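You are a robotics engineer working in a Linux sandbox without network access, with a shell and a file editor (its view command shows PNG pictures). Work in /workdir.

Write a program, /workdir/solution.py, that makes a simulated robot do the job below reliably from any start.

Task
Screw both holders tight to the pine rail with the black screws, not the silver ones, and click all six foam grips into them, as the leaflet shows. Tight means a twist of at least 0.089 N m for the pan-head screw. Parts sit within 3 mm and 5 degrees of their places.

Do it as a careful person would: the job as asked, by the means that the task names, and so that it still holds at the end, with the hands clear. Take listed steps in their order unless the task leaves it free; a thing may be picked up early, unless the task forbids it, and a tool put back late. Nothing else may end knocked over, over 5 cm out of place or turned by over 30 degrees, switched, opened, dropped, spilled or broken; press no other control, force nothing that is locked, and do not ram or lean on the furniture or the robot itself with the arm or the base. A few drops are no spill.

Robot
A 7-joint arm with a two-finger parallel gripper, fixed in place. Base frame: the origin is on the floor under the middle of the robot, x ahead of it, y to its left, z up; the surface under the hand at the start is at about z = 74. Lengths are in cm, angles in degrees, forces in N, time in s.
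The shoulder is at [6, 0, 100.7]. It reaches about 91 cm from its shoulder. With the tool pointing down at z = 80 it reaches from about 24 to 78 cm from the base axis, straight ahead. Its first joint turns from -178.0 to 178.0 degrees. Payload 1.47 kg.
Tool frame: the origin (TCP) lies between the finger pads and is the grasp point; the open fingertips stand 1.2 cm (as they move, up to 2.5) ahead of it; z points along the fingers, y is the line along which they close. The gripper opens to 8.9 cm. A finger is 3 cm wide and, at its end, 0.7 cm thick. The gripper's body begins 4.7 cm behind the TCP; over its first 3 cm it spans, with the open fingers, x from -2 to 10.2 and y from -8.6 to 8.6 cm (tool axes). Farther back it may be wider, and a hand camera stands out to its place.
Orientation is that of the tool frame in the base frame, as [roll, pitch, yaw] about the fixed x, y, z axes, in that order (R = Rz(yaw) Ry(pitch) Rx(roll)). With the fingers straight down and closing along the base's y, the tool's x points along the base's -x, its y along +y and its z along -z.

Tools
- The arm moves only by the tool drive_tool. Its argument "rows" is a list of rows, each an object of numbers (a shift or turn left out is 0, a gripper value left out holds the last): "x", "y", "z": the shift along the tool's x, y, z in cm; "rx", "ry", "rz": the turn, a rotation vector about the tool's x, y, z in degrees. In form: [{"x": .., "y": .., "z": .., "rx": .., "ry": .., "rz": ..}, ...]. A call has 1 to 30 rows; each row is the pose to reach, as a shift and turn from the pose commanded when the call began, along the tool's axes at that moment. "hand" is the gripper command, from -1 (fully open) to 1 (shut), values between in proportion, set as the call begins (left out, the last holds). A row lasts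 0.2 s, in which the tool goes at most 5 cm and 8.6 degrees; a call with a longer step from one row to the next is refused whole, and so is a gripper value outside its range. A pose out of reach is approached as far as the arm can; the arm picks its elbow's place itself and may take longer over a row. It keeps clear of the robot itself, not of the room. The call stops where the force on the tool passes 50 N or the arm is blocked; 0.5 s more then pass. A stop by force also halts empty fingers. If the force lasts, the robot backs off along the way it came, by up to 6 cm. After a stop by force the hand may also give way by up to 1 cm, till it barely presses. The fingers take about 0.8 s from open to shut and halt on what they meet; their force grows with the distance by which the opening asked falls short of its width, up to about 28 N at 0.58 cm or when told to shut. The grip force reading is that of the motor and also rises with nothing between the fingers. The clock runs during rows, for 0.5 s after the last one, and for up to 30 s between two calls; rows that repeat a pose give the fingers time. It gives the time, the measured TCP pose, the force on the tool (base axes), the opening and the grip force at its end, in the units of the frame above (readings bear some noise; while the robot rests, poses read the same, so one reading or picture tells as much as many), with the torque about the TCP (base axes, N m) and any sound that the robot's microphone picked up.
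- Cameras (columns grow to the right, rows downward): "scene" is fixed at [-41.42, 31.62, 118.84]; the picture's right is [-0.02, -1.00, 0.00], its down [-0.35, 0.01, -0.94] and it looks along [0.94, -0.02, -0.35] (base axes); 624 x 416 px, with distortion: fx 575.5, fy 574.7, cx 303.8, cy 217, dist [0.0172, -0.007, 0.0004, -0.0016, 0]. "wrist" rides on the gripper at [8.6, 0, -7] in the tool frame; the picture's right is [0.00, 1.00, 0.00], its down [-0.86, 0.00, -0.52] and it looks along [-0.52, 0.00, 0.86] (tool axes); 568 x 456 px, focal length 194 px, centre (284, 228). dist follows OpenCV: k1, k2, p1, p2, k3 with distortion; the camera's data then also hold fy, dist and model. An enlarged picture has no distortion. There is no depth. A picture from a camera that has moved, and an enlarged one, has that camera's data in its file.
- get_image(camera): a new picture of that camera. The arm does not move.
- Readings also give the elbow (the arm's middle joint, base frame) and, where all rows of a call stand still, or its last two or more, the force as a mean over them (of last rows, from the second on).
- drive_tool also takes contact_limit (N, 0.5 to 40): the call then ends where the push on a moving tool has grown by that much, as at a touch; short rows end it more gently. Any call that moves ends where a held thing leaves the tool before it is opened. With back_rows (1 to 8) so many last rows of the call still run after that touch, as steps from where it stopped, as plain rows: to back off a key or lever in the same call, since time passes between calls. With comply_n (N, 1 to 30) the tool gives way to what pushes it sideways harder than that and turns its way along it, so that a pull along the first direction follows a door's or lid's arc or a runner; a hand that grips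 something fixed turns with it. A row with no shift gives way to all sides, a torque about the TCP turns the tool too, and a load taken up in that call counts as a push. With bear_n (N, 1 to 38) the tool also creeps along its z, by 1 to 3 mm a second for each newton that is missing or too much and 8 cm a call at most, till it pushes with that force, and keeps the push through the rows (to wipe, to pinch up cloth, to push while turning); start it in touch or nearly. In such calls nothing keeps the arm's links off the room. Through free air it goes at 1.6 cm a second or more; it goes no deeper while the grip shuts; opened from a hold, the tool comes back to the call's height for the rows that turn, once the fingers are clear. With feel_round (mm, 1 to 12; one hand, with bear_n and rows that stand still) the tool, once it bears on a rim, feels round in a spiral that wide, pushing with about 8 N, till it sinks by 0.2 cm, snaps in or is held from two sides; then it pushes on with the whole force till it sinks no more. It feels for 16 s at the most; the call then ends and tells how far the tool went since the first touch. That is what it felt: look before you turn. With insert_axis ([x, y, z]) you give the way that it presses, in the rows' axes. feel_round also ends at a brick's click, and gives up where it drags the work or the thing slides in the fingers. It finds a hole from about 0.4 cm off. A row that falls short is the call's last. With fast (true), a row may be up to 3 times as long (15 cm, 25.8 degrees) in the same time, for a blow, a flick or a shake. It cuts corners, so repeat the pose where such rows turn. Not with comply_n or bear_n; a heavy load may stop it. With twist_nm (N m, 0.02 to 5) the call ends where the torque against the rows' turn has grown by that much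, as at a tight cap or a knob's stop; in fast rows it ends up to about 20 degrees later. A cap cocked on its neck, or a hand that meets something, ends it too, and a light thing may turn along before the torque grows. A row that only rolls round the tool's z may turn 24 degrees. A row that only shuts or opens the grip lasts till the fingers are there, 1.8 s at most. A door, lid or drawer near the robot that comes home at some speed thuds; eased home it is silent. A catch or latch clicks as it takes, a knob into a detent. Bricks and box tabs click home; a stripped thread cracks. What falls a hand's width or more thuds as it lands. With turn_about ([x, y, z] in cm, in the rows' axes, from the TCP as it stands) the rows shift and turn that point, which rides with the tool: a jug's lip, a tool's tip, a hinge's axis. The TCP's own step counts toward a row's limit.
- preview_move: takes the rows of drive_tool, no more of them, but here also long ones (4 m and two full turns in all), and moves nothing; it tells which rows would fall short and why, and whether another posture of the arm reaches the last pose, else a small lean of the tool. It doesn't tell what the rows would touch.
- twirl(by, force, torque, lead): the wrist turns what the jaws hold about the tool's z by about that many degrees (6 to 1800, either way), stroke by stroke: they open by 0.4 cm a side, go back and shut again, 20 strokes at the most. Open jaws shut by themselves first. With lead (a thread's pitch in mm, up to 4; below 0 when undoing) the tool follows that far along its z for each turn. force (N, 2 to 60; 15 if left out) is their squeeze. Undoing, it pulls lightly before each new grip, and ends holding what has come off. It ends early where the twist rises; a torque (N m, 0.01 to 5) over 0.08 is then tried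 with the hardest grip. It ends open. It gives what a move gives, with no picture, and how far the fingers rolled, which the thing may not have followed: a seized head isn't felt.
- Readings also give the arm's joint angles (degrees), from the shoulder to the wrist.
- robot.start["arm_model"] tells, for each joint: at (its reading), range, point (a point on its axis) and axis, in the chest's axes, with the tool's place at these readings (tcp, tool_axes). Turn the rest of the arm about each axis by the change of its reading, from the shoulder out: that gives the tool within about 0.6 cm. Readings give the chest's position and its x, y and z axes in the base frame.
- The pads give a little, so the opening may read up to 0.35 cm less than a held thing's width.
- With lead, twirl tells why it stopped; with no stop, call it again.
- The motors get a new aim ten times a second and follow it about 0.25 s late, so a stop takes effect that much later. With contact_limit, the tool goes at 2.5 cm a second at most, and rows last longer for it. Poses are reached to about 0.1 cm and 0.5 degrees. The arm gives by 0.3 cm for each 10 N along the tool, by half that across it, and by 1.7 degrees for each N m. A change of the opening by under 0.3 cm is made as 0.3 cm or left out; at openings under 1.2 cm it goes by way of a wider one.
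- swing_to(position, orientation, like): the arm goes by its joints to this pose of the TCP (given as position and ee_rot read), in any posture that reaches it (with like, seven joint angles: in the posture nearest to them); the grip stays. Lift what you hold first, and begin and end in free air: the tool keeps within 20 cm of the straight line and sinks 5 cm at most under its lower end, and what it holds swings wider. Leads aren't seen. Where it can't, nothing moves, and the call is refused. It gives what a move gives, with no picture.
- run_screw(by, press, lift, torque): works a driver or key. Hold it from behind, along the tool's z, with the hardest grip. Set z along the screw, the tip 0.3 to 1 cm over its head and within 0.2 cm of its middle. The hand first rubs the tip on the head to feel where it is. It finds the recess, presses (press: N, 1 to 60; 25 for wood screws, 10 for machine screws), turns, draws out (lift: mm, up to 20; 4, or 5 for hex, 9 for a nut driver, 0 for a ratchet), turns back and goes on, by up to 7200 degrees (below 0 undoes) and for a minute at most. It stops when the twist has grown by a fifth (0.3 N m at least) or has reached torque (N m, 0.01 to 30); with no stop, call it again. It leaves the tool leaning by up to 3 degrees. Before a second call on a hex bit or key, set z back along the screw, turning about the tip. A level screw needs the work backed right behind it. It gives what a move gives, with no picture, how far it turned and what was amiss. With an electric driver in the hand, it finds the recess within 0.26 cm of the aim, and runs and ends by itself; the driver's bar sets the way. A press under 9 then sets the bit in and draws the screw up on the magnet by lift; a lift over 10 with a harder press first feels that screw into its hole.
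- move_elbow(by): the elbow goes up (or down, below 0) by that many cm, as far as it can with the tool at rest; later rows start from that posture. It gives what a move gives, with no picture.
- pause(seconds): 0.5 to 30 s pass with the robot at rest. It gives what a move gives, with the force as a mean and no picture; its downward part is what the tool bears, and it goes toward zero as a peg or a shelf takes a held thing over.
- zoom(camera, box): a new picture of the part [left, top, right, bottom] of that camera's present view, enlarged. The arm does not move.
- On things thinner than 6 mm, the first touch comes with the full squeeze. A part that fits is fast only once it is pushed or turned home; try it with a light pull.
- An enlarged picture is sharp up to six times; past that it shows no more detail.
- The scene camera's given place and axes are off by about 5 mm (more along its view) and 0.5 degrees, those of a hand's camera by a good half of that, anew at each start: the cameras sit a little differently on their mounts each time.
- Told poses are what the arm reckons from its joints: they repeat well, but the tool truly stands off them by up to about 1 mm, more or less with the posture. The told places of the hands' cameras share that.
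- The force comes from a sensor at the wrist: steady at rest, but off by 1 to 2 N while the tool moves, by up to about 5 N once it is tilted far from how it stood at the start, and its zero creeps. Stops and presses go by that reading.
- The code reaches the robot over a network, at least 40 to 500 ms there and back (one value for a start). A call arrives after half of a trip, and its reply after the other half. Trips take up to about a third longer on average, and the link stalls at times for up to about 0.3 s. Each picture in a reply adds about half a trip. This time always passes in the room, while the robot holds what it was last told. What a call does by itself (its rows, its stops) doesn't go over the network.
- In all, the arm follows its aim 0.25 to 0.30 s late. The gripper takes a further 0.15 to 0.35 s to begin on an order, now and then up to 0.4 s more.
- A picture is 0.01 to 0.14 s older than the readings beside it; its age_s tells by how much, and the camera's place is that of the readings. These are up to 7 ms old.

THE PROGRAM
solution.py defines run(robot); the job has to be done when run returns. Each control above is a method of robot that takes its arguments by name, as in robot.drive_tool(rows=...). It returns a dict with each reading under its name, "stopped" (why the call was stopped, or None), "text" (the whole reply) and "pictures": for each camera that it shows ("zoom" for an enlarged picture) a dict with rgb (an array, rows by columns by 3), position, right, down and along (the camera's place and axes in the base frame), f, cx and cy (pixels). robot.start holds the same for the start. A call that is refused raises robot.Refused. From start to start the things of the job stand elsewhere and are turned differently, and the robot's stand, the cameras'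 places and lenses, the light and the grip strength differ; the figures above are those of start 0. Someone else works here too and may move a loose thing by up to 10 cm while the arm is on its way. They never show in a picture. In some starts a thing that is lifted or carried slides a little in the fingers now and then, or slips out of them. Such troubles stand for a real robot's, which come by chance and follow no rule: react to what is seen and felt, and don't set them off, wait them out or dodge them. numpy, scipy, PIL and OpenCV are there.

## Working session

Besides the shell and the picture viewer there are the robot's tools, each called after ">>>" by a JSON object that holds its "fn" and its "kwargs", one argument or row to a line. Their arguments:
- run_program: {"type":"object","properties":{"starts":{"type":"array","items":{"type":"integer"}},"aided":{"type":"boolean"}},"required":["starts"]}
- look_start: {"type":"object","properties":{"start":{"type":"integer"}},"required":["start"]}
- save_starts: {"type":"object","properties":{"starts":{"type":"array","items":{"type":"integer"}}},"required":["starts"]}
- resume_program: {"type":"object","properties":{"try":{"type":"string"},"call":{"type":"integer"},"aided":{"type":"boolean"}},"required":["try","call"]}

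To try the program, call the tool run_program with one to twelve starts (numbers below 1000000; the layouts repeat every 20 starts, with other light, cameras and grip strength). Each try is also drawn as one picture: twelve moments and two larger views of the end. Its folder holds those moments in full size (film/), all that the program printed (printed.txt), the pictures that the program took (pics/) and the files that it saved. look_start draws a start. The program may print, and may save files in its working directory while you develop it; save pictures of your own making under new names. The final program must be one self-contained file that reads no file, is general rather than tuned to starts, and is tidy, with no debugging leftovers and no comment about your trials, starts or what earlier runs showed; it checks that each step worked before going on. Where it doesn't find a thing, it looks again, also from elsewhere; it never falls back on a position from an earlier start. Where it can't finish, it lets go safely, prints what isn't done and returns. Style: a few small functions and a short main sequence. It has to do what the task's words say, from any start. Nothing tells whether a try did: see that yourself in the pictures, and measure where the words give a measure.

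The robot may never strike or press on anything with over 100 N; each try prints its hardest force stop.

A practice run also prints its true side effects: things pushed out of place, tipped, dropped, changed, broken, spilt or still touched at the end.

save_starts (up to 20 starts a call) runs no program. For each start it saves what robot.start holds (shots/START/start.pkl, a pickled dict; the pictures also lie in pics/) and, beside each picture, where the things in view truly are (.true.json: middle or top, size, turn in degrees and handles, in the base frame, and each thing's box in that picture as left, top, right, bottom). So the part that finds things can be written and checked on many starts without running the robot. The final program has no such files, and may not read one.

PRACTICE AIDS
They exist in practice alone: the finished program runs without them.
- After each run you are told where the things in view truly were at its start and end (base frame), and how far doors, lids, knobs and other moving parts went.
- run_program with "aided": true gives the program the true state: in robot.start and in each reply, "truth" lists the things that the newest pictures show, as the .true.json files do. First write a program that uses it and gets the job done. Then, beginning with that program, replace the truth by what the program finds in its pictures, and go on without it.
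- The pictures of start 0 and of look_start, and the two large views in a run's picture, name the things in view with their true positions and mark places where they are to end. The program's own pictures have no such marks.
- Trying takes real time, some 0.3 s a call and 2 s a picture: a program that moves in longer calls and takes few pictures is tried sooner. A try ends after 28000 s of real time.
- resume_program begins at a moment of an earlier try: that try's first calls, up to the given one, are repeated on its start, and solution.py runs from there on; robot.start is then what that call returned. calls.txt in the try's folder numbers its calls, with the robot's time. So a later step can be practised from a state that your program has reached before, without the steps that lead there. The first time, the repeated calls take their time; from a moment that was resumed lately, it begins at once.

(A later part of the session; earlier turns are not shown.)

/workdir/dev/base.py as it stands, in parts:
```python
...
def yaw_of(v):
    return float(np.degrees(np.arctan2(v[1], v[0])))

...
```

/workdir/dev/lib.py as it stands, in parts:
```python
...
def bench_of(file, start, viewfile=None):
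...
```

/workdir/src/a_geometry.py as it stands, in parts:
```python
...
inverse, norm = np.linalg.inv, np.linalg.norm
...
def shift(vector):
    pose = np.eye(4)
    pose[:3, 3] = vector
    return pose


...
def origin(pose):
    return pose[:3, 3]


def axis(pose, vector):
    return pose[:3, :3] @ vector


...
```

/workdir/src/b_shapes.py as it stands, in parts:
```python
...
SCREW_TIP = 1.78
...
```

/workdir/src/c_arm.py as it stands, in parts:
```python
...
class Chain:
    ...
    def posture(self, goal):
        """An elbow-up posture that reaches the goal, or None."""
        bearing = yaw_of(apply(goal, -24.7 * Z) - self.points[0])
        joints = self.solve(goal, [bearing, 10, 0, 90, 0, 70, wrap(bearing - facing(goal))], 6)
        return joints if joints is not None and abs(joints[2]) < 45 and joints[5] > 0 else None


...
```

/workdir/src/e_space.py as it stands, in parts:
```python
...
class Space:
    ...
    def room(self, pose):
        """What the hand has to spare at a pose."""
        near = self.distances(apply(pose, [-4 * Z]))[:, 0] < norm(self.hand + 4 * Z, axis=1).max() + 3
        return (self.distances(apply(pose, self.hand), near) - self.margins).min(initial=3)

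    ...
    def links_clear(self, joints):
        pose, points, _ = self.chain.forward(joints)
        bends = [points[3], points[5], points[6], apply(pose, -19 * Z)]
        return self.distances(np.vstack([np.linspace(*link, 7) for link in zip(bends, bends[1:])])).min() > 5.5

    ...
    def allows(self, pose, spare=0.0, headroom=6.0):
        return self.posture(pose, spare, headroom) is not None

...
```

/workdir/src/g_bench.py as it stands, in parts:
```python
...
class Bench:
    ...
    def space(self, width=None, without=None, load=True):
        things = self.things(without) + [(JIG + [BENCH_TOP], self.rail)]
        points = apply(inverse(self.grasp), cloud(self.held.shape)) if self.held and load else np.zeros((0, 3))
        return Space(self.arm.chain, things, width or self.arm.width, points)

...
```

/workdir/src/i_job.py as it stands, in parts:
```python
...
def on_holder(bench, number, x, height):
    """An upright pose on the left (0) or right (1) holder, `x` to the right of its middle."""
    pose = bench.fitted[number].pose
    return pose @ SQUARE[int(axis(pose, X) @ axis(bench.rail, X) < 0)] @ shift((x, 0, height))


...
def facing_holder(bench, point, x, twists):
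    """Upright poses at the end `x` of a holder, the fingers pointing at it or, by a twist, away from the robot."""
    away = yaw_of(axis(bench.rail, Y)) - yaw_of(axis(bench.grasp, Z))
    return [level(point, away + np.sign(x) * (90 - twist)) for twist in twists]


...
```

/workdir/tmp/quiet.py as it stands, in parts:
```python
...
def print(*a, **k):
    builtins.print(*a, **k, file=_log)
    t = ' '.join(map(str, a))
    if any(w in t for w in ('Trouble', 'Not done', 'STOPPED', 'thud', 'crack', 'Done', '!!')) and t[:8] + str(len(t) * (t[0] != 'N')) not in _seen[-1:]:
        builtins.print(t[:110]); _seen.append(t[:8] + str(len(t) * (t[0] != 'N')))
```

```bash
cd /workdir; cat dev/dbg.py dev/lib.py tmp/quiet.py; ls runs/054_start15 | grep -v jpg | sed 's/[0-9]\{3,4\}/N/' | sort | uniq -c; ls runs/054_start15 | grep stage
```

```text
import pickle, time, os
np.set_printoptions(precision=2, suppress=True, linewidth=170)
TRACE = open('trace.txt', 'w', buffering=1)
class Spy:
    seen = {}
    def __init__(s, robot): s.r, s.start, s.Refused, s.calls, s.truth, s.t = robot, robot.start, robot.Refused, 0, robot.start.get('truth', []), 0
    def __getattr__(s, name):
        def call(**k):
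            s.calls += 1
            rep = getattr(s.r, name)(**k)
            if rep.get('pictures'): s.truth = rep.get('truth', []); s.seen = dict(s.seen); s.seen[s.calls] = s.truth; s.seen = {k: v for k, v in s.seen.items() if k > s.calls - 45}
            s.t = rep.get('time_s', s.t)
            if 'position' in rep: TRACE.write(f"{s.calls} {name[:5]} {s.t} n{len(k.get('rows', []))} h{k.get('hand', '')!s:.5} c{k.get('contact_limit', '')} p{rep['position']} F{rep['force']} w{rep['gripper_width']} f{rep['finger_force']} {(rep.get('stopped') or '')[:50]}\n")
            for l in rep.get('text', '').split('\n'):
                if l.startswith('heard') and 'heard' not in QUIET: print('   ', s.calls, l)
            if rep.get('stopped') and not (k.get('contact_limit') and 'push' in rep['stopped'] + 'push' and 'left' not in rep['stopped']): print('   ', s.calls, 'STOPPED', rep['stopped'][:150])
            return rep
        return call
_init, _note = Arm.__init__, Arm.note
def _i(s, robot): _init(s, robot if isinstance(robot, Spy) else Spy(robot))
def _n(s, reply):
    s.rep = reply
    return _note(s, reply)
Arm.__init__, Arm.note = _i, _n
_look = Arm.look
def _l(s, *a):
    s.last = _look(s, *a)
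    return s.last
Arm.look = _l
def brief(s, tag=''):
    r = s.rep
    print(tag, r['time_s'], origin(s.pose), 'F', s.force, 'T', r['wrist_torque'], 'w', r['gripper_width'], r['finger_force'], 'q', np.round(r['joint angles']).astype(int))
Arm.brief = brief
def keep(name, view):
    pickle.dump(dict(picture=view.picture, tool=view.tool, width=view.width, eye=view.eye, axes=view.axes), open(name + '.pkl', 'wb'))
    return view
def truth(a, name=None):
    t = a.robot.get_image(camera='wrist').get('truth', [])
    return [x for x in t if name is None or name in x['name']]
def scene_zoom(a, point, k=6):
    v = View(a.robot.get_image(camera='scene')['pictures']['scene'], np.zeros(6), a.pose, a.width)
    size = np.array([624, 416]); h = size / k / 2
    m = np.clip(v.pixels(np.array(point)), h, size - h)
    a.robot.zoom(camera='scene', box=np.r_[m - h, m + h].round().astype(int).tolist())
def overlay(name, view, *items):
    im = np.ascontiguousarray((255 * (view.rgb / 255.) ** .6).astype(np.uint8))
    for k, (shape, pose) in enumerate(items):
        for p in np.round(outline(view, shape, pose, np.ones(im.shape[:2], np.uint8))[1]).astype(int):
            cv2.circle(im, tuple(p.tolist()), 1, [(255, 0, 0), (0, 255, 0), (0, 128, 255)][k % 3], -1)
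    cv2.imwrite(name + '.jpg', im[..., ::-1])
TRUE = dict(Holder=('three-s', 3), Foam=('foam', 0), Screw=('pan-head', -.79), Driver=('electric cross screwdriver', 15.3), Leaflet=('leaflet', 0))
def true_error(bench, part, pose):
    name, z = TRUE[type(part).__name__]
    c = apply(pose, z * Z)
    ts = [t for t in bench.arm.robot.truth if t['name'].startswith(name) and 'yaw' in t]
    if not ts: return ''
    t = min(ts, key=lambda t: norm(t['centre'] - c))
    return f"err {axis(inverse(bench.rail), c - t['centre'])} tilt {t['tilt']}"
def state(bench):
    d = {k: v for k, v in vars(bench).items() if k not in ('arm', 'loose', 'fitted', 'held')}
    st = {k: bench.arm.robot.start[k] for k in ('arm_model', 'chest position')}
    return dict(d=d, st=st, mount=bench.arm.mount, held=bench.loose.index(bench.held) if bench.held in bench.loose else None,
                **{k: [(type(p).__name__, vars(p)) for p in getattr(bench, k)] for k in ('loose', 'fitted')})
def restore(robot, file):
    s = pickle.load(open(file, 'rb')); s = s[3] if isinstance(s, tuple) else s
    st = dict(robot.drive_tool(rows=[{}])); st.update(s['st']); st['pictures'] = robot.get_image(camera='wrist')['pictures']
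    robot.start = st
    b = Bench(Arm(robot)); b.arm.mount = s['mount']; vars(b).update(s['d'])
    for k in ('loose', 'fitted'):
        for n, v in s[k]:
            p = globals()[n](v['pose']); vars(p).update(v); getattr(b, k).append(p)
    b.held = None if s['held'] is None else b.loose[s['held']]
    return b
def DEBUG(tag, *a):
    if tag == 'travel':
        arm, goal, q = a
        if abs(arm.joints - q).max() > 50 or gap(arm.pose, goal) > .4: print('  travel off', arm.robot.calls, round(gap(arm.pose, goal), 2), arm.joints.round(), q.round())
    elif tag == 'survey':
        b, found, views = a
        if b.stand is not None or 1: pickle.dump(([(v.picture, v.tool, v.width) for v in views], state(b), b.arm.robot.seen), open(f'survey{b.arm.robot.calls:04d}.pkl', 'wb')); b.arm.robot.seen = {}
        print('survey', b.arm.robot.calls, *[k.name[:6] + ' ' + ' '.join('%d,%d' % tuple(origin(inverse(b.rail) @ p.pose)[:2].round()) for p in v) + ';' for k, v in found.items()])
    elif tag == 'fit':
        b, part, pose, share, views = a
        n = b.arm.robot.calls
        for k, v in enumerate(views):
            overlay(f'fit{n:04d}_{k}', v, (part.shape, part.pose), (part.shape, pose))
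            if KEEP: keep(f'fit{n:04d}_{k}', v)
        if KEEP: pickle.dump((type(part).__name__, part.pose, pose, state(b)), open(f'pose{n:04d}.pkl', 'wb'))
        d = inverse(part.pose) @ pose
        if 'fit' not in QUIET or share < .5: print('  fit', n, part.name[:6], len(views) if b.held is not part else 'H', round(share, 2), origin(d), turn_of(d).round(), true_error(b, part, pose))
    elif tag == 'stage':
        b = a[0]
        print('STAGE', *a[1:], 'call', b.arm.robot.calls, 'time', b.arm.robot.t, 'cpu', round(time.process_time()))
        pickle.dump(state(b), open(f'stage{b.arm.robot.calls}.pkl', 'wb'))
    elif tag == 'tip':
        b, place = a
        p = b.arm.pose @ inverse(b.grasp)
        overlay(f'tip{b.arm.robot.calls:04d}', keep(f'tip{b.arm.robot.calls:04d}', b.arm.look(origin(p) + Z, 3)), (BIT, p), (SCREW, place))
    elif tag == 'slide':
        b, shape, pose, off, match = a
        n = b.arm.robot.calls; name = ('tip' if shape is BIT else 'head' if shape is SCREW_HEAD else 'hole') + f'{n:04d}'
        overlay(name, b.arm.last, (shape, pose), (shape, shift(off) @ pose))
        if KEEP: keep(name, b.arm.last); pickle.dump(pose, open('p' + name + '.pkl', 'wb'))
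        if 'slide' not in QUIET or match < .33 or norm(off) > .25: print(' ', name, off[:2], round(match, 2))
    elif tag == 'foam':
        b, place = a
        overlay(f'foam{b.arm.robot.calls:04d}', b.arm.look(origin(place) + 2 * Z, 4), (FOAM, place))
        print('  foam', true_error(b, Foam(place), place))
    elif tag not in QUIET: print(' ', tag, *[np.round(x, 2) if isinstance(x, (float, np.floating)) else x for x in a])
QUIET = ['hole']
KEEP = True
SCORES = []
def tr(b, *names):
    T = truth(b.arm)
    for t in T:
        if any(t['name'].startswith(n) for n in names) and 'centre' in t: print('   T', t['name'][:8], apply(inverse(b.rail), t['centre']), t.get('yaw'), t.get('tilt'))
import sys, glob, pickle, time
for f in sorted(glob.glob('/workdir/src/*.py')): exec(compile(open(f).read(), f, 'exec'))
np.set_printoptions(precision=2, suppress=True, linewidth=170)
def load(f): return pickle.load(open(f,'rb'))
def oldview(f, mount=np.zeros(6)):
    d=load(f); T=np.eye(4); T[:3,:3]=d['R']; T[:3,3]=d['p']
    return View(d['pic'],np.array(mount),T,d['rep']['gripper_width'])
def mont(ims, cols, out, scale=1):
    w=max(i.shape[1] for i in ims); h=max(i.shape[0] for i in ims)
    M=np.zeros((h*((len(ims)+cols-1)//cols),w*cols,3),np.uint8)
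    for k,i in enumerate(ims):
        if i.ndim==2: i=np.dstack([i]*3)
        M[k//cols*h:k//cols*h+i.shape[0],k%cols*w:k%cols*w+i.shape[1]]=np.clip(i,0,255)
    if scale!=1: M=cv2.resize(M,None,fx=scale,fy=scale,interpolation=cv2.INTER_AREA)
    cv2.imwrite(out,M[...,::-1])
def draw(view, *items, gamma=.6):
    im=np.ascontiguousarray((255*(view.rgb/255.)**gamma).astype(np.uint8))
    for k,(shape,pose) in enumerate(items):
        _,px,n=outline(view,shape,pose,np.ones(im.shape[:2],np.uint8))
        for p in np.round(px).astype(int):
            if 0<=p[0]<im.shape[1] and 0<=p[1]<im.shape[0]: im[p[1],p[0]]=[(255,0,0),(0,255,0),(0,128,255)][k%3]
    return im
M1=np.array([-0.098, 0.058, 0.422, 0.371, -0.016, 0.299])
def view(f):
    d=load(f); v=View(d['picture'],np.zeros(6),d['tool'],d['width']); v.eye=d['eye']; v.axes=d['axes']; return v
def truths(s):
    T=list(load(f'/workdir/surv/{s}/truth.pkl').values())
    tr=[t for t in T if t['name']=='rack top rail'][0]
    R=level([*tr['centre'][:2],74],tr['yaw'])
    if axis(R,Y)@origin(R)<0: R=R@turn(180*Z)
    return R,T
def rect(v,pose,hx,hy,s,g=1,gamma=.6):
    G=grid(pose,hx,hy,1/s); im=np.ascontiguousarray((255*(sample(v.rgb,v.pixels(G))/255.)**gamma).astype(np.uint8)[::-1]); o=im.copy(); h,w=im.shape[:2]
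    for x in np.arange(-(hx//g)*g,hx,g): c=int(round(w//2+x*s)); o[:,c]=(0,255,255) if x else (255,0,0); cv2.putText(o,'%g'%x,(c+2,10),0,.35,(255,255,0))
    for y in np.arange(-(hy//g)*g,hy,g): c=min(h-1,int(round(h//2-y*s))); o[c]=(0,255,255) if y else (255,0,0); cv2.putText(o,'%g'%y,(2,c-2),0,.35,(255,255,0))
    return cv2.addWeighted(im,.6,o,.4,0)
SCORES=[]
import types
def DEBUG(*a): pass
def bench_of(file, start, viewfile=None):
    s = load(file); s = s[3] if isinstance(s, tuple) else s
    st = dict(load(f'/workdir/shots/{start % 20}/start.pkl')); st.update(s['st'])
    b = Bench(Arm(types.SimpleNamespace(start=st))); b.arm.mount = s['mount']; vars(b).update(s['d'])
    for k in ('loose', 'fitted'):
        for n, v in s[k]:
            p = globals()[n](v['pose']); vars(p).update(v); getattr(b, k).append(p)
    b.held = None if s['held'] is None else b.loose[s['held']]
    if viewfile:
        v = view(viewfile); b.arm.pose, b.arm.width = v.tool, v.width; b.arm.joints = b.arm.chain.posture(v.tool)
    return b
import builtins, io
_log = open('log.txt', 'w', buffering=1); _seen = []
def print(*a, **k):
    builtins.print(*a, **k, file=_log)
    t = ' '.join(map(str, a))
    if any(w in t for w in ('Trouble', 'Not done', 'STOPPED', 'thud', 'crack', 'Done', '!!')) and t[:8] + str(len(t) * (t[0] != 'N')) not in _seen[-1:]:
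        builtins.print(t[:110]); _seen.append(t[:8] + str(len(t) * (t[0] != 'N')))
      1 calls.txt
      1 film
      1 film.png
     54 fitN_0.pkl
     23 fitN_1.pkl
      4 holeN.pkl
      1 log.txt
      4 pholeN.pkl
      1 pics
     54 poseN.pkl
      1 printed.txt
      1 solution.py
      1 stage71.pkl
      5 stageN.pkl
     14 surveyN.pkl
      1 trace.txt
stage101.pkl
stage364.pkl
stage409.pkl
stage436.pkl
stage461.pkl
stage71.pkl
```

```bash
cd /workdir; grep -v '^  home\|scores' runs/054_start15/log.txt | sed -n 1,75p | cut -c1-170; ls runs/054_start15/pose*
```

```text
  calibrated 18 [-0.13 -0.16 -0.36  0.26 -0.06  0.15 -0.46  0.29 -0.03 -0.02] 0.02
survey 71 leafle 6,18; screwd 35,-6; holder 4,-17 -20,-12; foam g -46,-15 -41,-5 -34,6 -13,-22 -28,17 -14,12; screw 4,-11 20,-21 17,-11 30,-23;
STAGE look_over call 71 time 78.2 cpu 6
STAGE clear_jig call 71 time 78.2 cpu 6
  fit 76 holder 2 0.66 [-0.14  0.14  0.01] [-0.  0. -0.] err [ 0.06 -0.02 -0.02] tilt 0
  fit 76 holder 2 0.74 [0.   0.   0.06] [-0.  0. -0.] err [ 0.04 -0.05  0.04] tilt 0
  take holder -1.6 0 3.4 5.0 [ 0.  0. -1.]
  fit 80 holder 1 0.96 [0.01 0.01 0.  ] [-0. -0.  0.] err [ 0.04 -0.03 -0.02] tilt 0
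  lowered -0.03
  fit 88 holder H 0.97 [ 0.01 -0.   -0.  ] [ 0. -0. -0.] err [-0.08 -0.02  0.02] tilt 0
  hole0089 [0. 0.] 0.99
  fit 101 holder 2 0.93 [0.01 0.08 0.05] [ 1. -0. -0.] err [-0.01 -0.03  0.04] tilt 0
  seated [0.03 0.07 0.05 0.09] [ 0.07 -0.03  0.06]
STAGE seat_holder 0 call 101 time 131.6 cpu 8
  fit 107 holder 2 0.89 [-0.08 -0.24  0.01] [-0.  0.  0.] err [ 0.03 -0.04 -0.02] tilt 0
  take holder -1.6 0 3.4 5.0 [-0. -0. -1.]
  fit 110 holder 1 0.99 [ 0.05 -0.05 -0.  ] [ 0.  0. -0.] err [-0.01  0.01 -0.02] tilt 0
  lowered 0.03
  travel off 118 1.01 [ 26.  38. -16.  82.  11.  61.  53.] [14. 38.  0. 84.  0. 59. 59.]
  fit 119 holder H 0.52 [-0.33  0.    0.  ] [-0.  0. -0.] err [ 0.03 -0.04  1.96] tilt 0
  hole0120 [0.02 0.  ] 0.99
Trouble: the holder does not sink into its place.
survey 213 leafle 6,18; screwd 35,-6; holder 0,-14; foam g -46,-15 -13,-22 -41,-5 -34,6 -28,17 -14,12; screw 17,-11 20,-21 4,-11 30,-23;
  fit 221 holder 2 0.73 [-0.1  -0.04  0.01] [-0.  0. -0.] err [-0.   -0.04 -0.02] tilt 0
  take holder -1.6 0 3.4 5.0 [-0. -0. -1.]
  fit 224 holder 1 0.97 [ 0.05 -0.02  0.  ] [ 0.  0. -0.] err [-0.04 -0.01 -0.02] tilt 0
  lowered -0.08
  fit 232 holder H 0.79 [-0.11 -0.    0.01] [ 0.  0. -0.] err [0.05 0.02 0.24] tilt 3
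  hole0233 [-0.1   0.02] 0.98
Trouble: the holder does not sink into its place.
survey 329 leafle 6,18; screwd 35,-6; holder 0,-14; foam g -46,-15 -13,-22 -41,-5 -34,6 -14,12 -28,17; screw 17,-11 20,-21 30,-23 4,-11;
  fit 337 holder 2 0.69 [-0.17  0.01  0.01] [-0.  0. -0.] err [-0.   -0.04 -0.02] tilt 0
  fit 337 holder 2 0.67 [-0.   -0.02  0.  ] [-1.  0. -0.] err [-0.01 -0.05 -0.02] tilt 0
  take holder -1.6 0 3.4 5.0 [-0. -0. -1.]
  fit 340 holder 1 0.96 [ 0.06 -0.01  0.  ] [-0. -0.  0.] err [-0.05 -0.01 -0.02] tilt 0
  lowered 0.02
  fit 348 holder H 0.96 [ 0.05 -0.    0.  ] [ 0. -0. -0.] err [-0.1   0.02  0.03] tilt 0
  hole0349 [-0.08  0.  ] 0.98
  fit 364 holder 2 0.64 [-0.03  0.11 -0.03] [1. 0. 0.] err [-0.08 -0.05 -0.04] tilt 0
  seated [-0.04  0.03 -0.05  0.02] [-0.02 -0.13 -0.01]
STAGE seat_holder 1 call 364 time 459.3 cpu 18
  fit 369 screw 2 0.63 [-0.06  0.03  0.  ] [-4. -0.  1.] err [ 0.03 -0.05  0.08] tilt 81
  fit 369 screw 2 0.68 [-0.03  0.    0.01] [ 0. -1. -6.] err [ 0.02 -0.05  0.1 ] tilt 81
  take screw -1.6 0 0.9 2.5 [-0. -0. -1.]
  fit 372 screw 1 0.89 [ 0.   -0.03  0.02] [-0.  0.  0.] err [ 0.02 -0.01  0.08] tilt 81
  lowered -0.1
  fit 389 screw 2 0.62 [ 0.01 -0.01  0.02] [ 0.  0. -0.] err [ 0.02 -0.07  0.08] tilt 81
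  fit 389 screw 2 0.65 [-0.03 -0.    0.  ] [ 0. -1. 10.] err [ 0.02 -0.07  0.09] tilt 81
  fit 394 screw 1 0.89 [-0.   -0.02 -0.02] [-0.  0.  0.] err [-0.   -0.09  0.08] tilt 81
  lowered 0.01
  fit 402 screw H 0.84 [-0.01  0.03 -0.01] [ 2.  1. -0.] err [-0.12 -0.01 -0.01] tilt 2
  fit 403 holder 1 0.9 [0.21 0.06 0.  ] [ 0.  0. -0.] err [-0.22 -0.12 -0.03] tilt 0
STAGE start_screw 0 -9.3 call 409 time 541.0 cpu 20
  fit 418 screw 2 0.84 [-0.28  0.11 -1.17] [-173.   -0.   27.] err [-0.06 -0.01  0.01] tilt 81
  fit 422 screw 1 0.83 [-0.   -0.02 -0.02] [-0.  0.  0.] err [-0.09  0.    0.01] tilt 81
  lowered -0.0
  fit 429 screw H 0.83 [-0.01  0.    0.01] [-1.  0. -0.] err [ 0.04 -0.05  0.05] tilt 1
  fit 430 holder 1 0.92 [-0.14  0.01  0.  ] [ 0.  0. -0.] err [-0.01 -0.06 -0.03] tilt 0
STAGE start_screw 0 9.3 call 436 time 586.4 cpu 20
  fit 443 screw 2 0.74 [-0.26  0.14 -1.19] [-175.   -0.   28.] err [-0.04 -0.02  0.09] tilt 81
  fit 446 screw 1 0.89 [0.   0.   0.02] [-0.  0.  0.] err [-0.04 -0.04  0.09] tilt 81
  lowered -0.01
  fit 454 screw H 0.8 [-0.   -0.01 -0.  ] [-1. -0.  0.] err [-0.01 -0.04  0.05] tilt 1
  fit 455 holder 1 0.91 [0.08 0.04 0.  ] [ 0.  0. -0.] err [-0.16 -0.15 -0.03] tilt 0
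STAGE start_screw 1 -9.3 call 461 time 626.3 cpu 21
  fit 469 screw 2 0.85 [-0.03  0.02  0.12] [ 3. -0. -1.] err [-0.02  0.01  0.06] tilt 81
  take screw -1.6 0 0.9 2.5 [ 0. -0. -1.]
  fit 472 screw 1 0.81 [-0.   -0.   -0.01] [ 0.  0. -0.] err [-0.03  0.01  0.06] tilt 81
  lowered -0.09
    479 STOPPED stopped in row 9: the held thing left the tool; the commanded pose is now the measured one
Trouble: stopped in row 9: the held thing left the tool; the commanded pose is now the measured one.
survey 519 leafle 6,18; screwd 35,-6; holder ; foam g -13,-22 -46,-15 -41,-5 -34,6 -28,17 -14,12; screw 29,-20;
  fit 525 screw 2 0.82 [-0.05  0.01  0.04] [ 5. -0. -1.] err [-0.04  0.    0.07] tilt 80
  take screw -1.05 0 0.9 2.5 [ 0. -0. -1.]
  fit 528 screw 1 0.74 [-0.    0.01  0.01] [ 0.  0. -0.] err [-0.04  0.02  0.07] tilt 80
runs/054_start15/pose0076.pkl
runs/054_start15/pose0080.pkl
runs/054_start15/pose0088.pkl
runs/054_start15/pose0101.pkl
runs/054_start15/pose0107.pkl
runs/054_start15/pose0110.pkl
runs/054_start15/pose0119.pkl
runs/054_start15/pose0221.pkl
runs/054_start15/pose0224.pkl
runs/054_start15/pose0232.pkl
runs/054_start15/pose0337.pkl
runs/054_start15/pose0340.pkl
runs/054_start15/pose0348.pkl
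runs/054_start15/pose0364.pkl
runs/054_start15/pose0369.pkl
runs/054_start15/pose0372.pkl
runs/054_start15/pose0389.pkl
runs/054_start15/pose0394.pkl
runs/054_start15/pose0402.pkl
runs/054_start15/pose0403.pkl
runs/054_start15/pose0418.pkl
runs/054_start15/pose0422.pkl
runs/054_start15/pose0429.pkl
runs/054_start15/pose0430.pkl
runs/054_start15/pose0443.pkl
runs/054_start15/pose0446.pkl
runs/054_start15/pose0454.pkl
runs/054_start15/pose0455.pkl
runs/054_start15/pose0469.pkl
runs/054_start15/pose0472.pkl
runs/054_start15/pose0525.pkl
runs/054_start15/pose0528.pkl
runs/054_start15/pose0545.pkl
runs/054_start15/pose0549.pkl
runs/054_start15/pose0602.pkl
runs/054_start15/pose0606.pkl
runs/054_start15/pose0658.pkl
runs/054_start15/pose0662.pkl
runs/054_start15/pose0715.pkl
runs/054_start15/pose0719.pkl
runs/054_start15/pose0775.pkl
runs/054_start15/pose0779.pkl
runs/054_start15/pose0830.pkl
runs/054_start15/pose0834.pkl
runs/054_start15/pose0883.pkl
runs/054_start15/pose0887.pkl
runs/054_start15/pose0943.pkl
runs/054_start15/pose0947.pkl
runs/054_start15/pose1001.pkl
runs/054_start15/pose1005.pkl
runs/054_start15/pose1059.pkl
runs/054_start15/pose1063.pkl
runs/054_start15/pose1116.pkl
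runs/054_start15/pose1120.pkl
```

```bash
cd /workdir; grep -n 'STAGE' runs/054_start16/log.txt; grep -v 'scores' runs/054_start16/log.txt | tail -45 | cut -c1-170; tail -8 runs/054_start16/trace.txt
```

```text
8:STAGE look_over call 76 time 85.0 cpu 6
9:STAGE clear_jig call 76 time 85.0 cpu 6
20:STAGE seat_holder 0 call 114 time 139.3 cpu 6
30:STAGE seat_holder 1 call 147 time 183.6 cpu 7
41:STAGE start_screw 0 -9.3 call 192 time 262.1 cpu 8
48:STAGE start_screw 0 9.3 call 218 time 309.0 cpu 9
59:STAGE start_screw 1 -9.3 call 270 time 395.8 cpu 9
  home 12 [-0.14  0.24] 0.48
  home 13 [0.01 0.23] 0.48
  home 14 [0.25 0.18] 0.47
  home 15 [-0.06  0.21] 0.45
Trouble: the screw does not sink into its place.
Trouble: the hand finds no free way.
Trouble: the hand finds no free way.
Trouble: the hand finds no free way.
Trouble: the hand finds no free way.
Trouble: the hand finds no free way.
Trouble: the hand finds no free way.
Trouble: the hand finds no free way.
Trouble: the hand finds no free way.
Trouble: the hand finds no free way.
Trouble: the hand finds no free way.
Trouble: the hand finds no free way.
Trouble: the hand finds no free way.
Trouble: the hand finds no free way.
Trouble: the hand finds no free way.
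Trouble: the hand finds no free way.
Trouble: the hand finds no free way.
Trouble: the hand finds no free way.
Trouble: the hand finds no free way.
Trouble: the hand finds no free way.
Trouble: the hand finds no free way.
Trouble: the hand finds no free way.
Trouble: the hand finds no free way.
Not done: start screw 1 9.3
Not done: drive screw 0 -9.3
Not done: drive screw 0 9.3
Not done: drive screw 1 -9.3
Not done: drive screw 1 9.3
Not done: put driver back
Not done: drop foam 0 -5.2
Not done: click foam 0 -5.2
Not done: drop foam 0 0.0
Not done: click foam 0 0.0
Not done: drop foam 0 5.2
Not done: click foam 0 5.2
Not done: drop foam 1 -5.2
Not done: click foam 1 -5.2
Not done: drop foam 1 0.0
Not done: click foam 1 0.0
Not done: drop foam 1 5.2
Not done: click foam 1 5.2
446 drive 646.1 n5 h1.0 c p[74.64, 4.33, 81.55] F[0.4, 0.6, 0.2] w0.88 f27.6 
447 drive 648.0 n5 h1.0 c p[74.64, 4.33, 81.55] F[0.4, 0.7, 0.3] w0.88 f28.3 
448 drive 649.8 n5 h1.0 c p[74.64, 4.33, 81.55] F[0.3, 0.7, 0.3] w0.88 f27.7 
449 drive 651.8 n5 h1.0 c p[74.64, 4.33, 81.55] F[0.5, 0.6, 0.3] w0.88 f28.2 
450 drive 653.6 n5 h1.0 c p[74.64, 4.33, 81.55] F[0.4, 0.7, 0.2] w0.88 f27.8 
451 drive 655.5 n5 h1.0 c p[74.64, 4.33, 81.55] F[0.4, 0.7, 0.3] w0.88 f28.5 
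452 drive 657.3 n5 h1.0 c p[74.64, 4.33, 81.55] F[0.4, 0.7, 0.2] w0.88 f28.0 
453 drive 659.1 n5 h1.0 c p[74.64, 4.33, 81.55] F[0.4, 0.7, 0.2] w0.88 f28.2 
```

```bash
cd /workdir; sed -n 59,110p runs/054_start16/log.txt | grep -v scores| cut -c1-170; ls runs/054_start16/pose*|tail -4
cat > tmp/x.py <<'E'
exec(open('dev/lib.py').read())
b=bench_of('runs/054_start15/pose0549.pkl',15,'runs/054_start15/fit0549_0.pkl')
s=[p for p in b.loose if isinstance(p,Screw)][0]
b.held=s; b.grasp=s.fitting[0]; b.span=.9; b.arm.width=.9
print('rail',origin(b.rail),yaw_of(axis(b.rail,X)),'stand',origin(inverse(b.rail)@b.stand), yaw_of(axis(inverse(b.rail)@b.stand,X)))
head=on_holder(b,1,9.3,SCREW_TIP)
sp=b.space(1.5,load=False); sp2=b.space()
tw=(-24,-12,0,12,24,36,48,60,72,84)
for t,pl in zip(tw,facing_holder(b,origin(head),9.3,tw)):
    p=pl@b.grasp; j=b.arm.chain.posture(p)
    print(t,round(sp.room(p),2),j is not None and j.round(),j is not None and sp.links_clear(j),sp.allows(p,-.1,3),end=' | ')
    for off in ((0,-7.5,1.3),(0,-5,1.3),(0,-3,1.3),(0,7.5,1.3)):
        g=shift(axis(b.rail,off))@p; j=b.arm.chain.posture(g)
        print(round(sp2.room(g),2),j is not None and sp2.links_clear(j),end='; ')
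    print()
print(s.fitting)
E
python3 tmp/x.py; grep -n "class Screw" -A42 src/f_kinds.py
```

```text
STAGE start_screw 1 -9.3 call 270 time 395.8 cpu 9
  fit 277 screw 2 0.73 [-0.32 -0.02 -1.4 ] [177.   0. -28.] err [-0.09  0.02  0.06] tilt 81
  take screw -1.6 0 0.9 2.5 [ 0. -0. -1.]
  fit 281 screw 1 0.93 [-0.01 -0.02 -0.04] [-0. -0.  0.] err [-0.05  0.06  0.06] tilt 81
  lowered -0.15
  fit 298 screw 2 0.84 [0.   0.04 0.05] [0. 0. 0.] err [-0.1  -0.03  0.05] tilt 81
  fit 302 screw 1 0.92 [-0.    0.    0.01] [ 0.  0. -0.] err [-0.1  -0.03  0.05] tilt 81
  lowered -0.02
    309 STOPPED stopped in row 6: the held thing left the tool; the commanded pose is now the measured one
Trouble: stopped in row 6: the held thing left the tool; the commanded pose is now the measured one.
survey 344 leafle 8,11; screwd 39,9; holder ; foam g -43,11 -35,5 -22,-12 -32,12 -50,-8 -21,15; screw 18,-14;
  fit 352 screw 2 0.8 [-0.26  0.03 -1.41] [-173.   -0.   28.] err [-0.1  -0.02 -0.01] tilt 81
  fit 356 screw 1 0.86 [-0.  0. -0.] [-1.  0.  0.] err [-0.1  -0.01 -0.  ] tilt 81
  lowered 0.04
  fit 365 screw H 0.66 [-0.01  0.01 -0.02] [-2.  0. -0.] err [-0.17  0.08 -0.08] tilt 2
  fit 366 holder 1 0.82 [ 0.18 -0.04  0.  ] [0. 0. 0.] err [-0.02 -0.15 -0.08] tilt 0
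  home 0 [0.03 0.14] 0.51
  home 1 [0.13 0.25] 0.49
  home 2 [-0.02  0.29] 0.51
  home 3 [0.2  0.14] 0.49
  home 4 [0.05 0.21] 0.51
  home 5 [-0.01  0.21] 0.51
  home 6 [0.22 0.14] 0.47
  home 7 [-0.09  0.2 ] 0.5
  home 8 [0.01 0.18] 0.51
  home 9 [0.08 0.24] 0.5
  home 10 [-0.11  0.19] 0.51
  home 11 [0.17 0.1 ] 0.47
  home 12 [-0.14  0.24] 0.48
  home 13 [0.01 0.23] 0.48
  home 14 [0.25 0.18] 0.47
  home 15 [-0.06  0.21] 0.45
Trouble: the screw does not sink into its place.
Trouble: the hand finds no free way.
Trouble: the hand finds no free way.
Trouble: the hand finds no free way.
Trouble: the hand finds no free way.
Trouble: the hand finds no free way.
Trouble: the hand finds no free way.
Trouble: the hand finds no free way.
Trouble: the hand finds no free way.
Trouble: the hand finds no free way.
Trouble: the hand finds no free way.
Trouble: the hand finds no free way.
Trouble: the hand finds no free way.
Trouble: the hand finds no free way.
Trouble: the hand finds no free way.
runs/054_start16/pose0352.pkl
runs/054_start16/pose0356.pkl
runs/054_start16/pose0365.pkl
runs/054_start16/pose0366.pkl
rail [59.55 28.1  73.97] -45.02244837612559 stand [35.  -6.   0.6] 12.000000000000007
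-24 0.18 False False False | -0.86 False; -0.59 False; -0.6 False; 2.03 False; 
-12 0.12 False False False | -2.47 False; -1.05 False; -0.17 False; 1.89 False; 
0 -0.11 False False False | -2.5 False; -2.52 False; -1.94 False; 1.54 False; 
12 -1.76 False False False | -0.88 False; -2.45 False; -2.23 False; 1.48 False; 
24 -1.86 [ 2. 67.  5. 39. 14. 80. 70.] False False | -0.29 True; -0.83 False; -1.72 False; 1.37 False; 
36 -1.42 [ 1. 58.  5. 56. 16. 68. 79.] False False | 0.34 True; -0.18 True; -0.6 True; 0.29 False; 
48 -0.19 [ 1. 53.  6. 67. 17. 59. 89.] True False | 1.5 True; 0.85 True; 0.49 True; 0.2 False; 
60 -0.06 [ 1. 48.  6. 75. 17. 51. 99.] True True | 2.33 True; 0.85 True; 0.85 True; 0.54 True; 
72 -0.45 [  2.  45.   6.  82.  17.  44. 111.] True False | 2.44 True; 0.85 True; 0.85 True; 0.82 True; 
84 -0.9 [  3.  42.   6.  88.  16.  37. 124.] True False | 2.57 True; 0.85 True; 0.84 True; 1.13 True; 
(array([[-0.95, -0.  ,  0.33, -1.76],
       [-0.  ,  1.  ,  0.  , -0.  ],
       [-0.33,  0.  , -0.95,  1.65],
       [ 0.  ,  0.  ,  0.  ,  1.  ]]), 0.9, 2.4)
111:class Screw(Thing):
112-    name, count, shape, radius = 'screw', 4, SCREW, 2.2
113-    rests, tilts = [shift((0.6, 0, 0.47)) @ turn(81 * Y), shift(0.2 * Z) @ turn(180 * Y)], (-21 * Y, 31 * Y)
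114-    looks = Looks(View.specks, 0.35, (0.35,), 0.125, ((0.9, 0.25, 1), (1.3, 0.6, 0), (1.8, 0.9, -1)), range(0, 180, 15), 0.25)
115-    middle, depth, hover = -0.6 * Z, 2.13, 1.6
116-    loose, lying, gripped = (.5, .5, .05, .5, .5, 20), (.5, .5, .01, 0, 0, 15), (.02, .03, .25, 3, 1.5, 0)
117-    holds = [Hold((0, 0, 0), Y, 0.9, 0), Hold((0, 0, -1.1), Y, 0.6, 4), Hold((0, 0, -0.8), Z, 2, 3)]
118-    fitting = inverse(rests[0]) @ hand_at(origin(rests[0]), 180, 62, (-1.13, 0, 2.13)), 0.9, 2.4
119-
120-    def orient(self, views):
121-        shank = axis(self.pose, Z)
122-        self.pose = level(origin(self.pose), yaw_of(shank)) @ turn(np.degrees(np.arccos(np.clip(shank[2], -1, 1))) * Y)
123-        return True
124-
125-
126-def search(views, area, kind, known):
127-    """What the views seem to show of this kind on an area (its pose and half sizes), with how well it matches."""
128-    looks = kind.looks
129-    points = np.float32(grid(*area, looks.step))
130-    total = count = np.zeros(points.shape[:2])
131-    for view in views:
132-        shown, tone = view.clear(known), looks.tone(view)
133-        layers = [view.pixels(points + height * Z) for height in looks.heights]
134-        seen = np.min([sample(shown, pixels) for pixels in layers], 0)
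135-        tones = np.max([sample(tone, pixels) for pixels in layers], 0)
136-        if seen.any():
137-            total = total + seen * np.clip((np.percentile(tones[seen > 0], 65) - tones) / looks.contrast, 0, 1)
138-            count = count + seen
139-    plan = np.float32(total / np.maximum(count, 1))
140-    scores = np.array([cv2.filter2D(plan, -1, stencil(yaw, looks.step, looks.frames), borderType=cv2.BORDER_CONSTANT)
141-                       for yaw in looks.yaws])
142-    best, found = scores.max(0), []
143-    while best.max() > looks.match:
144-        row, column = np.unravel_index(best.argmax(), best.shape)
145-        spot = level(points[row, column], yaw_of(axis(area[0], X)) + looks.yaws[scores[:, row, column].argmax()])
146-        found.append((kind(spot @ kind.rests[0]), best.max()))
147-        length, width, _ = looks.frames[0]
148-        best[(abs(apply(inverse(spot), points)[..., :2]) < (length + width + .6, 1.5 * width + .6)).all(2)] = 0
149-    return found
150-
151-
```

```bash
cd /workdir; sed -n '/^362 /,/^380 /p' runs/054_start16/trace.txt; grep -n "^36[0-9]\|^37[0-2]" runs/054_start16/calls.txt | cut -c1-200 | head -5
cat > tmp/x.py <<'E'
exec(open('dev/lib.py').read())
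b=bench_of('runs/054_start16/pose0366.pkl',16,'runs/054_start16/fit0366_0.pkl')
print('rail',origin(b.rail),yaw_of(axis(b.rail,X)),'stand',origin(inverse(b.rail)@b.stand), yaw_of(axis(inverse(b.rail)@b.stand,X)))
print(b.arm.joints, b.arm.chain.limits, b.arm.chain.points[0])
head=on_holder(b,1,9.3,SCREW_TIP)
sp=b.space(1.5,load=False); sp2=b.space()
tw=(-24,-12,0,12,24,36,48,60,72,84)
for t,pl in zip(tw,facing_holder(b,origin(head),9.3,tw)):
    p=pl@b.grasp; j=b.arm.chain.posture(p)
    print(t,origin(p),round(sp.room(p),2),j is not None and j.round(),j is not None and sp.links_clear(j),sp.allows(p,-.1,3),end=' | ')
    for off in ((0,-7.5,1.3),(0,-5,1.3),(0,-3,1.3),(0,7.5,1.3)):
        g=shift(axis(b.rail,off))@p; j=b.arm.chain.posture(g)
        print(round(sp2.room(g),2),j is not None and sp2.links_clear(j),end='; ')
    print()
E
python3 tmp/x.py
```

```text
362 drive 529.4 n3 h c p[60.31, 0.16, 85.01] F[0.5, 0.3, 0.2] w0.88 f28.1 
363 drive 534.6 n23 h c p[69.44, -0.68, 85.04] F[0.1, 0.2, 0.2] w0.88 f28.1 
364 drive 535.9 n2 h c p[69.37, -0.7, 82.11] F[0.2, 0.5, 0.3] w0.88 f27.3 
367 drive 538.9 n8 h c p[74.7, 4.45, 82.15] F[0.4, 0.5, 0.4] w0.88 f28.0 
368 drive 539.8 n2 h c p[74.72, 4.4, 82.19] F[0.4, 0.5, 0.6] w0.88 f27.5 
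369 drive 541.6 n3 h c2.5 p[74.66, 4.42, 81.41] F[0.2, 0.7, 0.8] w0.88 f27.9 
370 drive 543.2 n10 h c2.5 p[74.71, 4.44, 81.4] F[0.9, 0.3, 3.1] w0.88 f27.4 stopped in row 5: the force on the tool changed by
371 drive 544.2 n1 h c p[74.58, 4.46, 81.49] F[0.5, 0.3, 0.3] w0.88 f28.3 
372 drive 545.1 n2 h c p[74.55, 4.45, 81.57] F[0.2, 0.5, 0.4] w0.88 f28.2 
373 drive 546.0 n1 h c2.5 p[74.61, 4.52, 81.38] F[0.2, 0.0, 1.5] w0.88 f27.6 
374 drive 547.5 n10 h c2.5 p[74.57, 4.49, 81.38] F[0.6, 0.5, 2.9] w0.88 f27.9 stopped in row 5: the force on the tool changed by
375 drive 548.5 n1 h c p[74.61, 4.57, 81.57] F[0.5, 0.2, 0.4] w0.88 f28.2 
376 drive 549.3 n2 h c p[74.63, 4.58, 81.61] F[0.4, 0.1, 0.3] w0.88 f27.8 
377 drive 550.6 n1 h c2.5 p[74.61, 4.36, 81.4] F[0.3, 0.1, 0.8] w0.88 f27.8 
378 drive 551.8 n10 h c2.5 p[74.6, 4.36, 81.4] F[0.4, 0.3, 2.4] w0.88 f27.9 
379 drive 553.3 n1 h c p[74.7, 4.38, 81.63] F[0.4, 0.2, 0.3] w0.88 f27.7 
380 drive 554.2 n2 h c p[74.71, 4.38, 81.62] F[0.3, 0.2, 0.2] w0.88 f27.9 
360:360 526.8 s drive_tool
361:361 528.0 s drive_tool
362:362 529.4 s drive_tool
363:363 534.6 s drive_tool
364:364 535.9 s drive_tool
rail [59.49 21.06 73.92] -44.9075388525912 stand [39.25  8.75  0.6 ] 30.000000000000004
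[-8.65 48.52  3.54 69.81 14.9  71.15 56.8 ] [[-175. -116. -175.   -3. -175.  -95. -175.]
 [ 175.  118.  175.  181.  175.  178.  175.]] [  5.99   0.   100.71]
-24 [75.7   5.56 80.89] 0.18 False False False | 1.5 False; 0.85 False; 0.85 False; 0.01 False; 
-12 [75.51  5.23 80.89] 0.18 False False False | 1.65 True; 0.85 False; 0.85 False; -0.09 False; 
0 [75.26  4.95 80.89] 0.18 False False False | 2.04 True; 0.85 True; 0.85 False; 0.21 False; 
12 [74.96  4.73 80.89] 0.18 False False False | 2.13 True; 0.85 True; 0.85 True; 1.08 False; 
24 [74.61  4.57 80.89] 0.18 [-4. 67.  4. 40. 14. 82. 69.] True True | 2.27 True; 0.85 True; 0.85 True; 1.27 False; 
36 [74.24  4.49 80.89] 0.18 [-5. 58.  5. 56. 16. 70. 78.] True True | 2.34 True; 0.85 True; 0.85 True; 0.91 False; 
48 [73.87  4.49 80.89] 0.17 [-5. 52.  5. 67. 17. 61. 88.] True True | 2.34 True; 0.85 True; 0.85 True; 0.54 False; 
60 [73.5   4.57 80.89] -0.22 [-5. 48.  6. 76. 18. 53. 98.] True False | 2.38 True; 0.85 True; 0.85 True; 0.71 True; 
72 [73.15  4.72 80.89] -0.61 [ -5.  44.   6.  83.  18.  46. 109.] True False | 2.52 True; 0.85 True; 0.85 True; 0.94 True; 
84 [72.85  4.94 80.89] -0.89 [ -4.  41.   6.  89.  17.  39. 122.] True False | 2.63 True; 0.85 True; 0.79 True; 1.25 True; 
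```

```bash
cd /workdir; sed -n '/^111 /,/^127 /p' runs/054_start15/trace.txt; sed -n '/^225 /,/^240 /p' runs/054_start15/trace.txt; cat runs/054_start15/printed.txt | tail -5; grep -n "class Holder" -A28 src/f_kinds.py;  grep -n "^class Thing" -A50 src/f_kinds.py
```

```text
111 drive 144.0 n1 h c p[52.41, 11.64, 83.37] F[0.3, -0.1, -0.4] w5.0 f0.1 
112 drive 146.0 n7 h c2.5 p[52.31, 11.52, 80.54] F[0.5, -0.1, -0.3] w5.0 f0.0 
113 drive 147.8 n6 h c2.5 p[52.45, 11.51, 80.11] F[0.4, -0.1, 0.0] w5.0 f0.0 
114 drive 150.4 n5 h1.0 c p[52.44, 11.51, 80.11] F[0.2, 0.1, 0.0] w3.44 f28.2 
115 drive 151.7 n3 h c p[52.39, 11.55, 82.13] F[0.1, -0.1, 1.6] w3.44 f5.1 
116 drive 152.9 n3 h c p[52.43, 11.45, 88.99] F[0.3, 0.1, -0.6] w3.44 f27.6 
117 drive 154.9 n7 h c p[67.02, 15.58, 88.92] F[0.3, 0.4, -1.0] w3.44 f28.2 
118 drive 156.2 n3 h c p[67.23, 15.58, 85.89] F[-0.5, 0.0, 11.6] w3.44 f27.8 
121 drive 157.9 n4 h c p[69.51, 18.08, 85.84] F[-3.6, -3.9, 22.9] w3.44 f27.4 
122 drive 159.3 n4 h c p[69.74, 18.42, 85.42] F[-3.3, -3.7, 33.5] w3.48 f27.1 
123 drive 160.4 n4 h c2.5 p[69.65, 18.3, 84.98] F[-0.9, -0.7, -0.7] w3.44 f27.9 stopped in row 2: the force on the tool changed by
124 drive 161.4 n2 h c p[69.44, 18.36, 84.61] F[1.3, -0.5, 2.3] w3.44 f28.4 
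125 drive 162.4 n2 h c p[69.4, 18.27, 84.56] F[2.8, -0.5, 3.9] w3.44 f28.7 
126 drive 163.5 n2 h c2.5 p[69.4, 18.29, 84.52] F[1.4, 0.5, 1.0] w3.44 f27.7 stopped in row 2: the force on the tool changed by
127 drive 164.3 n1 h c p[69.35, 18.27, 84.55] F[2.8, -0.4, 1.2] w3.44 f27.9 
225 drive 281.7 n1 h c p[50.67, 15.98, 83.25] F[0.5, 0.4, 0.0] w4.96 f0.1 
226 drive 283.7 n7 h c2.5 p[50.65, 15.95, 80.62] F[0.4, 0.1, -0.2] w4.96 f0.0 
227 drive 285.7 n7 h c2.5 p[50.64, 16.03, 80.01] F[0.0, 0.3, -0.1] w4.96 f0.0 
228 drive 287.9 n5 h1.0 c p[50.63, 15.99, 80.07] F[0.1, 0.0, -0.1] w3.44 f27.8 
229 drive 289.1 n3 h c p[50.73, 15.99, 82.17] F[0.3, 0.3, -0.7] w3.44 f28.1 
230 drive 290.2 n2 h c p[50.62, 15.96, 84.95] F[0.3, -0.1, -0.6] w3.44 f27.6 
231 drive 292.2 n7 h c p[66.98, 15.6, 84.91] F[0.3, 0.2, -0.8] w3.44 f27.9 
234 drive 293.9 n4 h c p[69.33, 18.21, 84.91] F[0.4, 0.1, -0.8] w3.44 f27.3 
235 drive 295.2 n3 h c p[69.35, 18.25, 84.34] F[0.3, -0.1, 0.0] w3.44 f28.5 
236 drive 296.3 n1 h c2.5 p[69.34, 18.28, 84.31] F[0.3, 0.5, 0.2] w3.44 f27.7 stopped in row 1: the force on the tool changed by
237 drive 297.1 n1 h c p[69.38, 18.11, 84.32] F[0.3, 0.8, 0.1] w3.44 f28.0 
238 drive 298.1 n2 h c p[69.36, 18.25, 84.36] F[1.2, 0.3, 0.9] w3.44 f27.0 
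239 drive 299.2 n1 h c2.5 p[69.33, 18.29, 84.27] F[0.3, 0.6, 0.7] w3.44 f27.8 stopped in row 1: the force on the tool changed by
240 drive 300.1 n1 h c p[69.32, 18.25, 84.37] F[0.5, 0.0, 0.4] w3.44 f27.5 
Trouble: the holder does not sink into its place.
    479 STOPPED stopped in row 9: the held thing left the tool; the commanded pose is now the measured one
Trouble: stopped in row 9: the held thing left the tool; the commanded pose is now the measured one.
Trouble: the hand finds no free way.
Not done: start screw 1 9.3
83:class Holder(Thing):
84-    name, count, shape, radius = 'holder', 2, HOLDER, 12
85-    rests, tilts = [np.eye(4), shift((0, 1.5, 1.7)) @ turn(90 * X)], (20 * X, -20 * X, 12 * Y, -12 * Y)
86-    looks = Looks(View.woodiness, 0.6, (0.2,), 0.3, ((10.3, 1.6, 1), (10.6, 1.9, 0), (11.6, 2.9, -0.6)), range(0, 180, 2), 0.4)
87-    loose, lying, gripped = (1, 1, .01, .1, .1, 4), (.5, .5, 0, 0, 0, 2), (.5, .01, .02, .1, .3, .3)
88-    set_down, seated = (.3, .3, .3, 2, 2, 1), (.15, .15, 0, 0, 0, .1)
89-    holds = [Hold((x, 0, 4.6), *way) for way in ((Y, 3.4, 0), (X, 2.9, 5)) for x in (-2.6, 2.6)]
90-    twists, slides = (0,), (0,)
91-
92-
93-class Foam(Thing):
94-    name, count, shape, radius = 'foam grip', 6, FOAM, 3.6
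95-    rests, yaws = [shift(1.3 * Z) @ turn(90 * Y), shift(2.1 * Z)], (0, 45, 90, 135)
96-    looks = Looks(View.woodiness, 0.45, (0.3, 2.4), 0.2, ((2, 1.3, 1), (2.3, 1.6, 0), (3, 2.3, -0.7)), range(0, 180, 6), 0.35)
97-    loose, lying, gripped = (1, 1, .05, .5, .5, 15), (.5, .5, .02, 0, 0, 8), (.15, .05, .3, .5, 3, .5)
98-    holds, squash = [Hold((0, 0, 0), *way) for way in ((Y, 2.8, 0), (X, 2.6, 0), (Z, 4.2, 1.5))], 0.8
99-    # The grasp from behind that leaves its foot free, with the width held and the opening.
100-    fitting = inverse(rests[0]) @ hand_at((0.9, 0, 0.1), 180, 62, (-1.5, 0, 2.5)), 2.8, 4.2
101-
102-    def orient(self, views):
103-        poses = [self.pose @ quarter @ turn(half * X) for quarter in SQUARE[::2] for half in (0, 180)]
104-        DEBUG('notch', np.array([notch_match(views, pose) for pose in poses]))
105-        best = max(poses, key=lambda pose: notch_match(views, pose))
106-        if notch_match(views, best) > 0.25:
107-            self.pose = best
108-        return self.pose is best
109-
110-
111-class Screw(Thing):
10:class Thing:
11-    """A thing, where it was last seen.
12-
13-    `rests` are its poses on a level surface, in a frame under its middle, the usual one first. `loose`, `lying` and
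14-    `gripped` tell how far its pose may be off (see fit_outline) when seen from afar, from close by and in the fingers.
15-    """
16-    rests, middle, tone = [np.eye(4)], np.zeros(3), staticmethod(View.woodiness)
17-    depth, hover, squash = 1.5, 3.5, 0.0
18-    leans, twists, slides = (0, 15, -15, 30, -30, 42, -38, 52, 60), (0, -15, 15, -30, 30), (0, -1.1, 1.1)
19-    yaws, tilts = (0, 180), (25 * X, -25 * X, 25 * Y, -25 * Y)
20-
21-    def __init__(self, pose):
22-        self.pose = pose
23-
24-    def yaw(self):
25-        return yaw_of(axis(self.pose @ inverse(self.rests[0]), X))
26-
27-    def guesses(self, floor, tilts=(0 * X,)):
28-        """How it may lie on a surface at this height; with `tilts`, propped up on an edge."""
29-        point = [*apply(self.pose, self.middle)[:2], floor]
30-        return [raised(level(point, self.yaw() + yaw), norm(tilt) / 60) @ turn(tilt) @ rest
31-                for yaw, tilt, rest in itertools.product(self.yaws, tilts, self.rests)]
32-
33-    def orient(self, views):
34-        """Settle what the outline leaves open; False if the views do not tell."""
35-        return True
36-
37-    def fit(self, views, guess, slack, reach, others):
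38-        return fit_outline(views, self.shape, guess, np.array(slack), reach, self.tone, others)
39-
40-    def grasps(self, floor):
41-        """Ways to take it where it lies and lay it down as usual: their cost, the tool's pose, the width and the opening."""
42-        for hold, side in itertools.product(self.holds, (-90, 90)):
43-            point, across = apply(self.pose, hold.point), axis(self.pose, hold.across)
44-            for lean, twist, slide in itertools.product(self.leans, self.twists, self.slides):
45-                pose = hand_at(point, yaw_of(across) + side + twist, lean, (slide, 0, self.depth))
46-                lift = max(floor + 0.4 - apply(pose, [(-1.2, 0, 2.2), (1.2, 0, 2.2)])[:, 2].min(), 0)
47-                slant = 1 + min((self.rests[0] @ quarter @ inverse(self.pose) @ pose)[2, 2] for quarter in SQUARE)
48-                cost = hold.cost + abs(lean) / 20 + abs(twist) / 8 + abs(slide) / 2 + lift
49-                if abs(across[2]) < 0.7 and lift < 2.3 - self.depth and slant < 0.55:
50-                    for play in (1.6, 0.7):
51-                        yield cost - play, raised(pose, lift), hold.width, hold.width + play + abs(twist) / 20
52-
53-
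54-class Leaflet(Thing):
55-    name, count, shape, rests = 'leaflet', 1, SHEET, [SHEET_LEAN]
56-    looks = Looks(View.paper_edges, 0.25, (0,), 0.4, ((21, 0.5, 1), (22, 0.6, 0)), range(-90, 90), 0.5)
57-
58-
59-class Driver(Thing):
60-    name, count, shape, rests = 'screwdriver', 1, DRIVER, [shift(DRIVER_REST * Z)]
```

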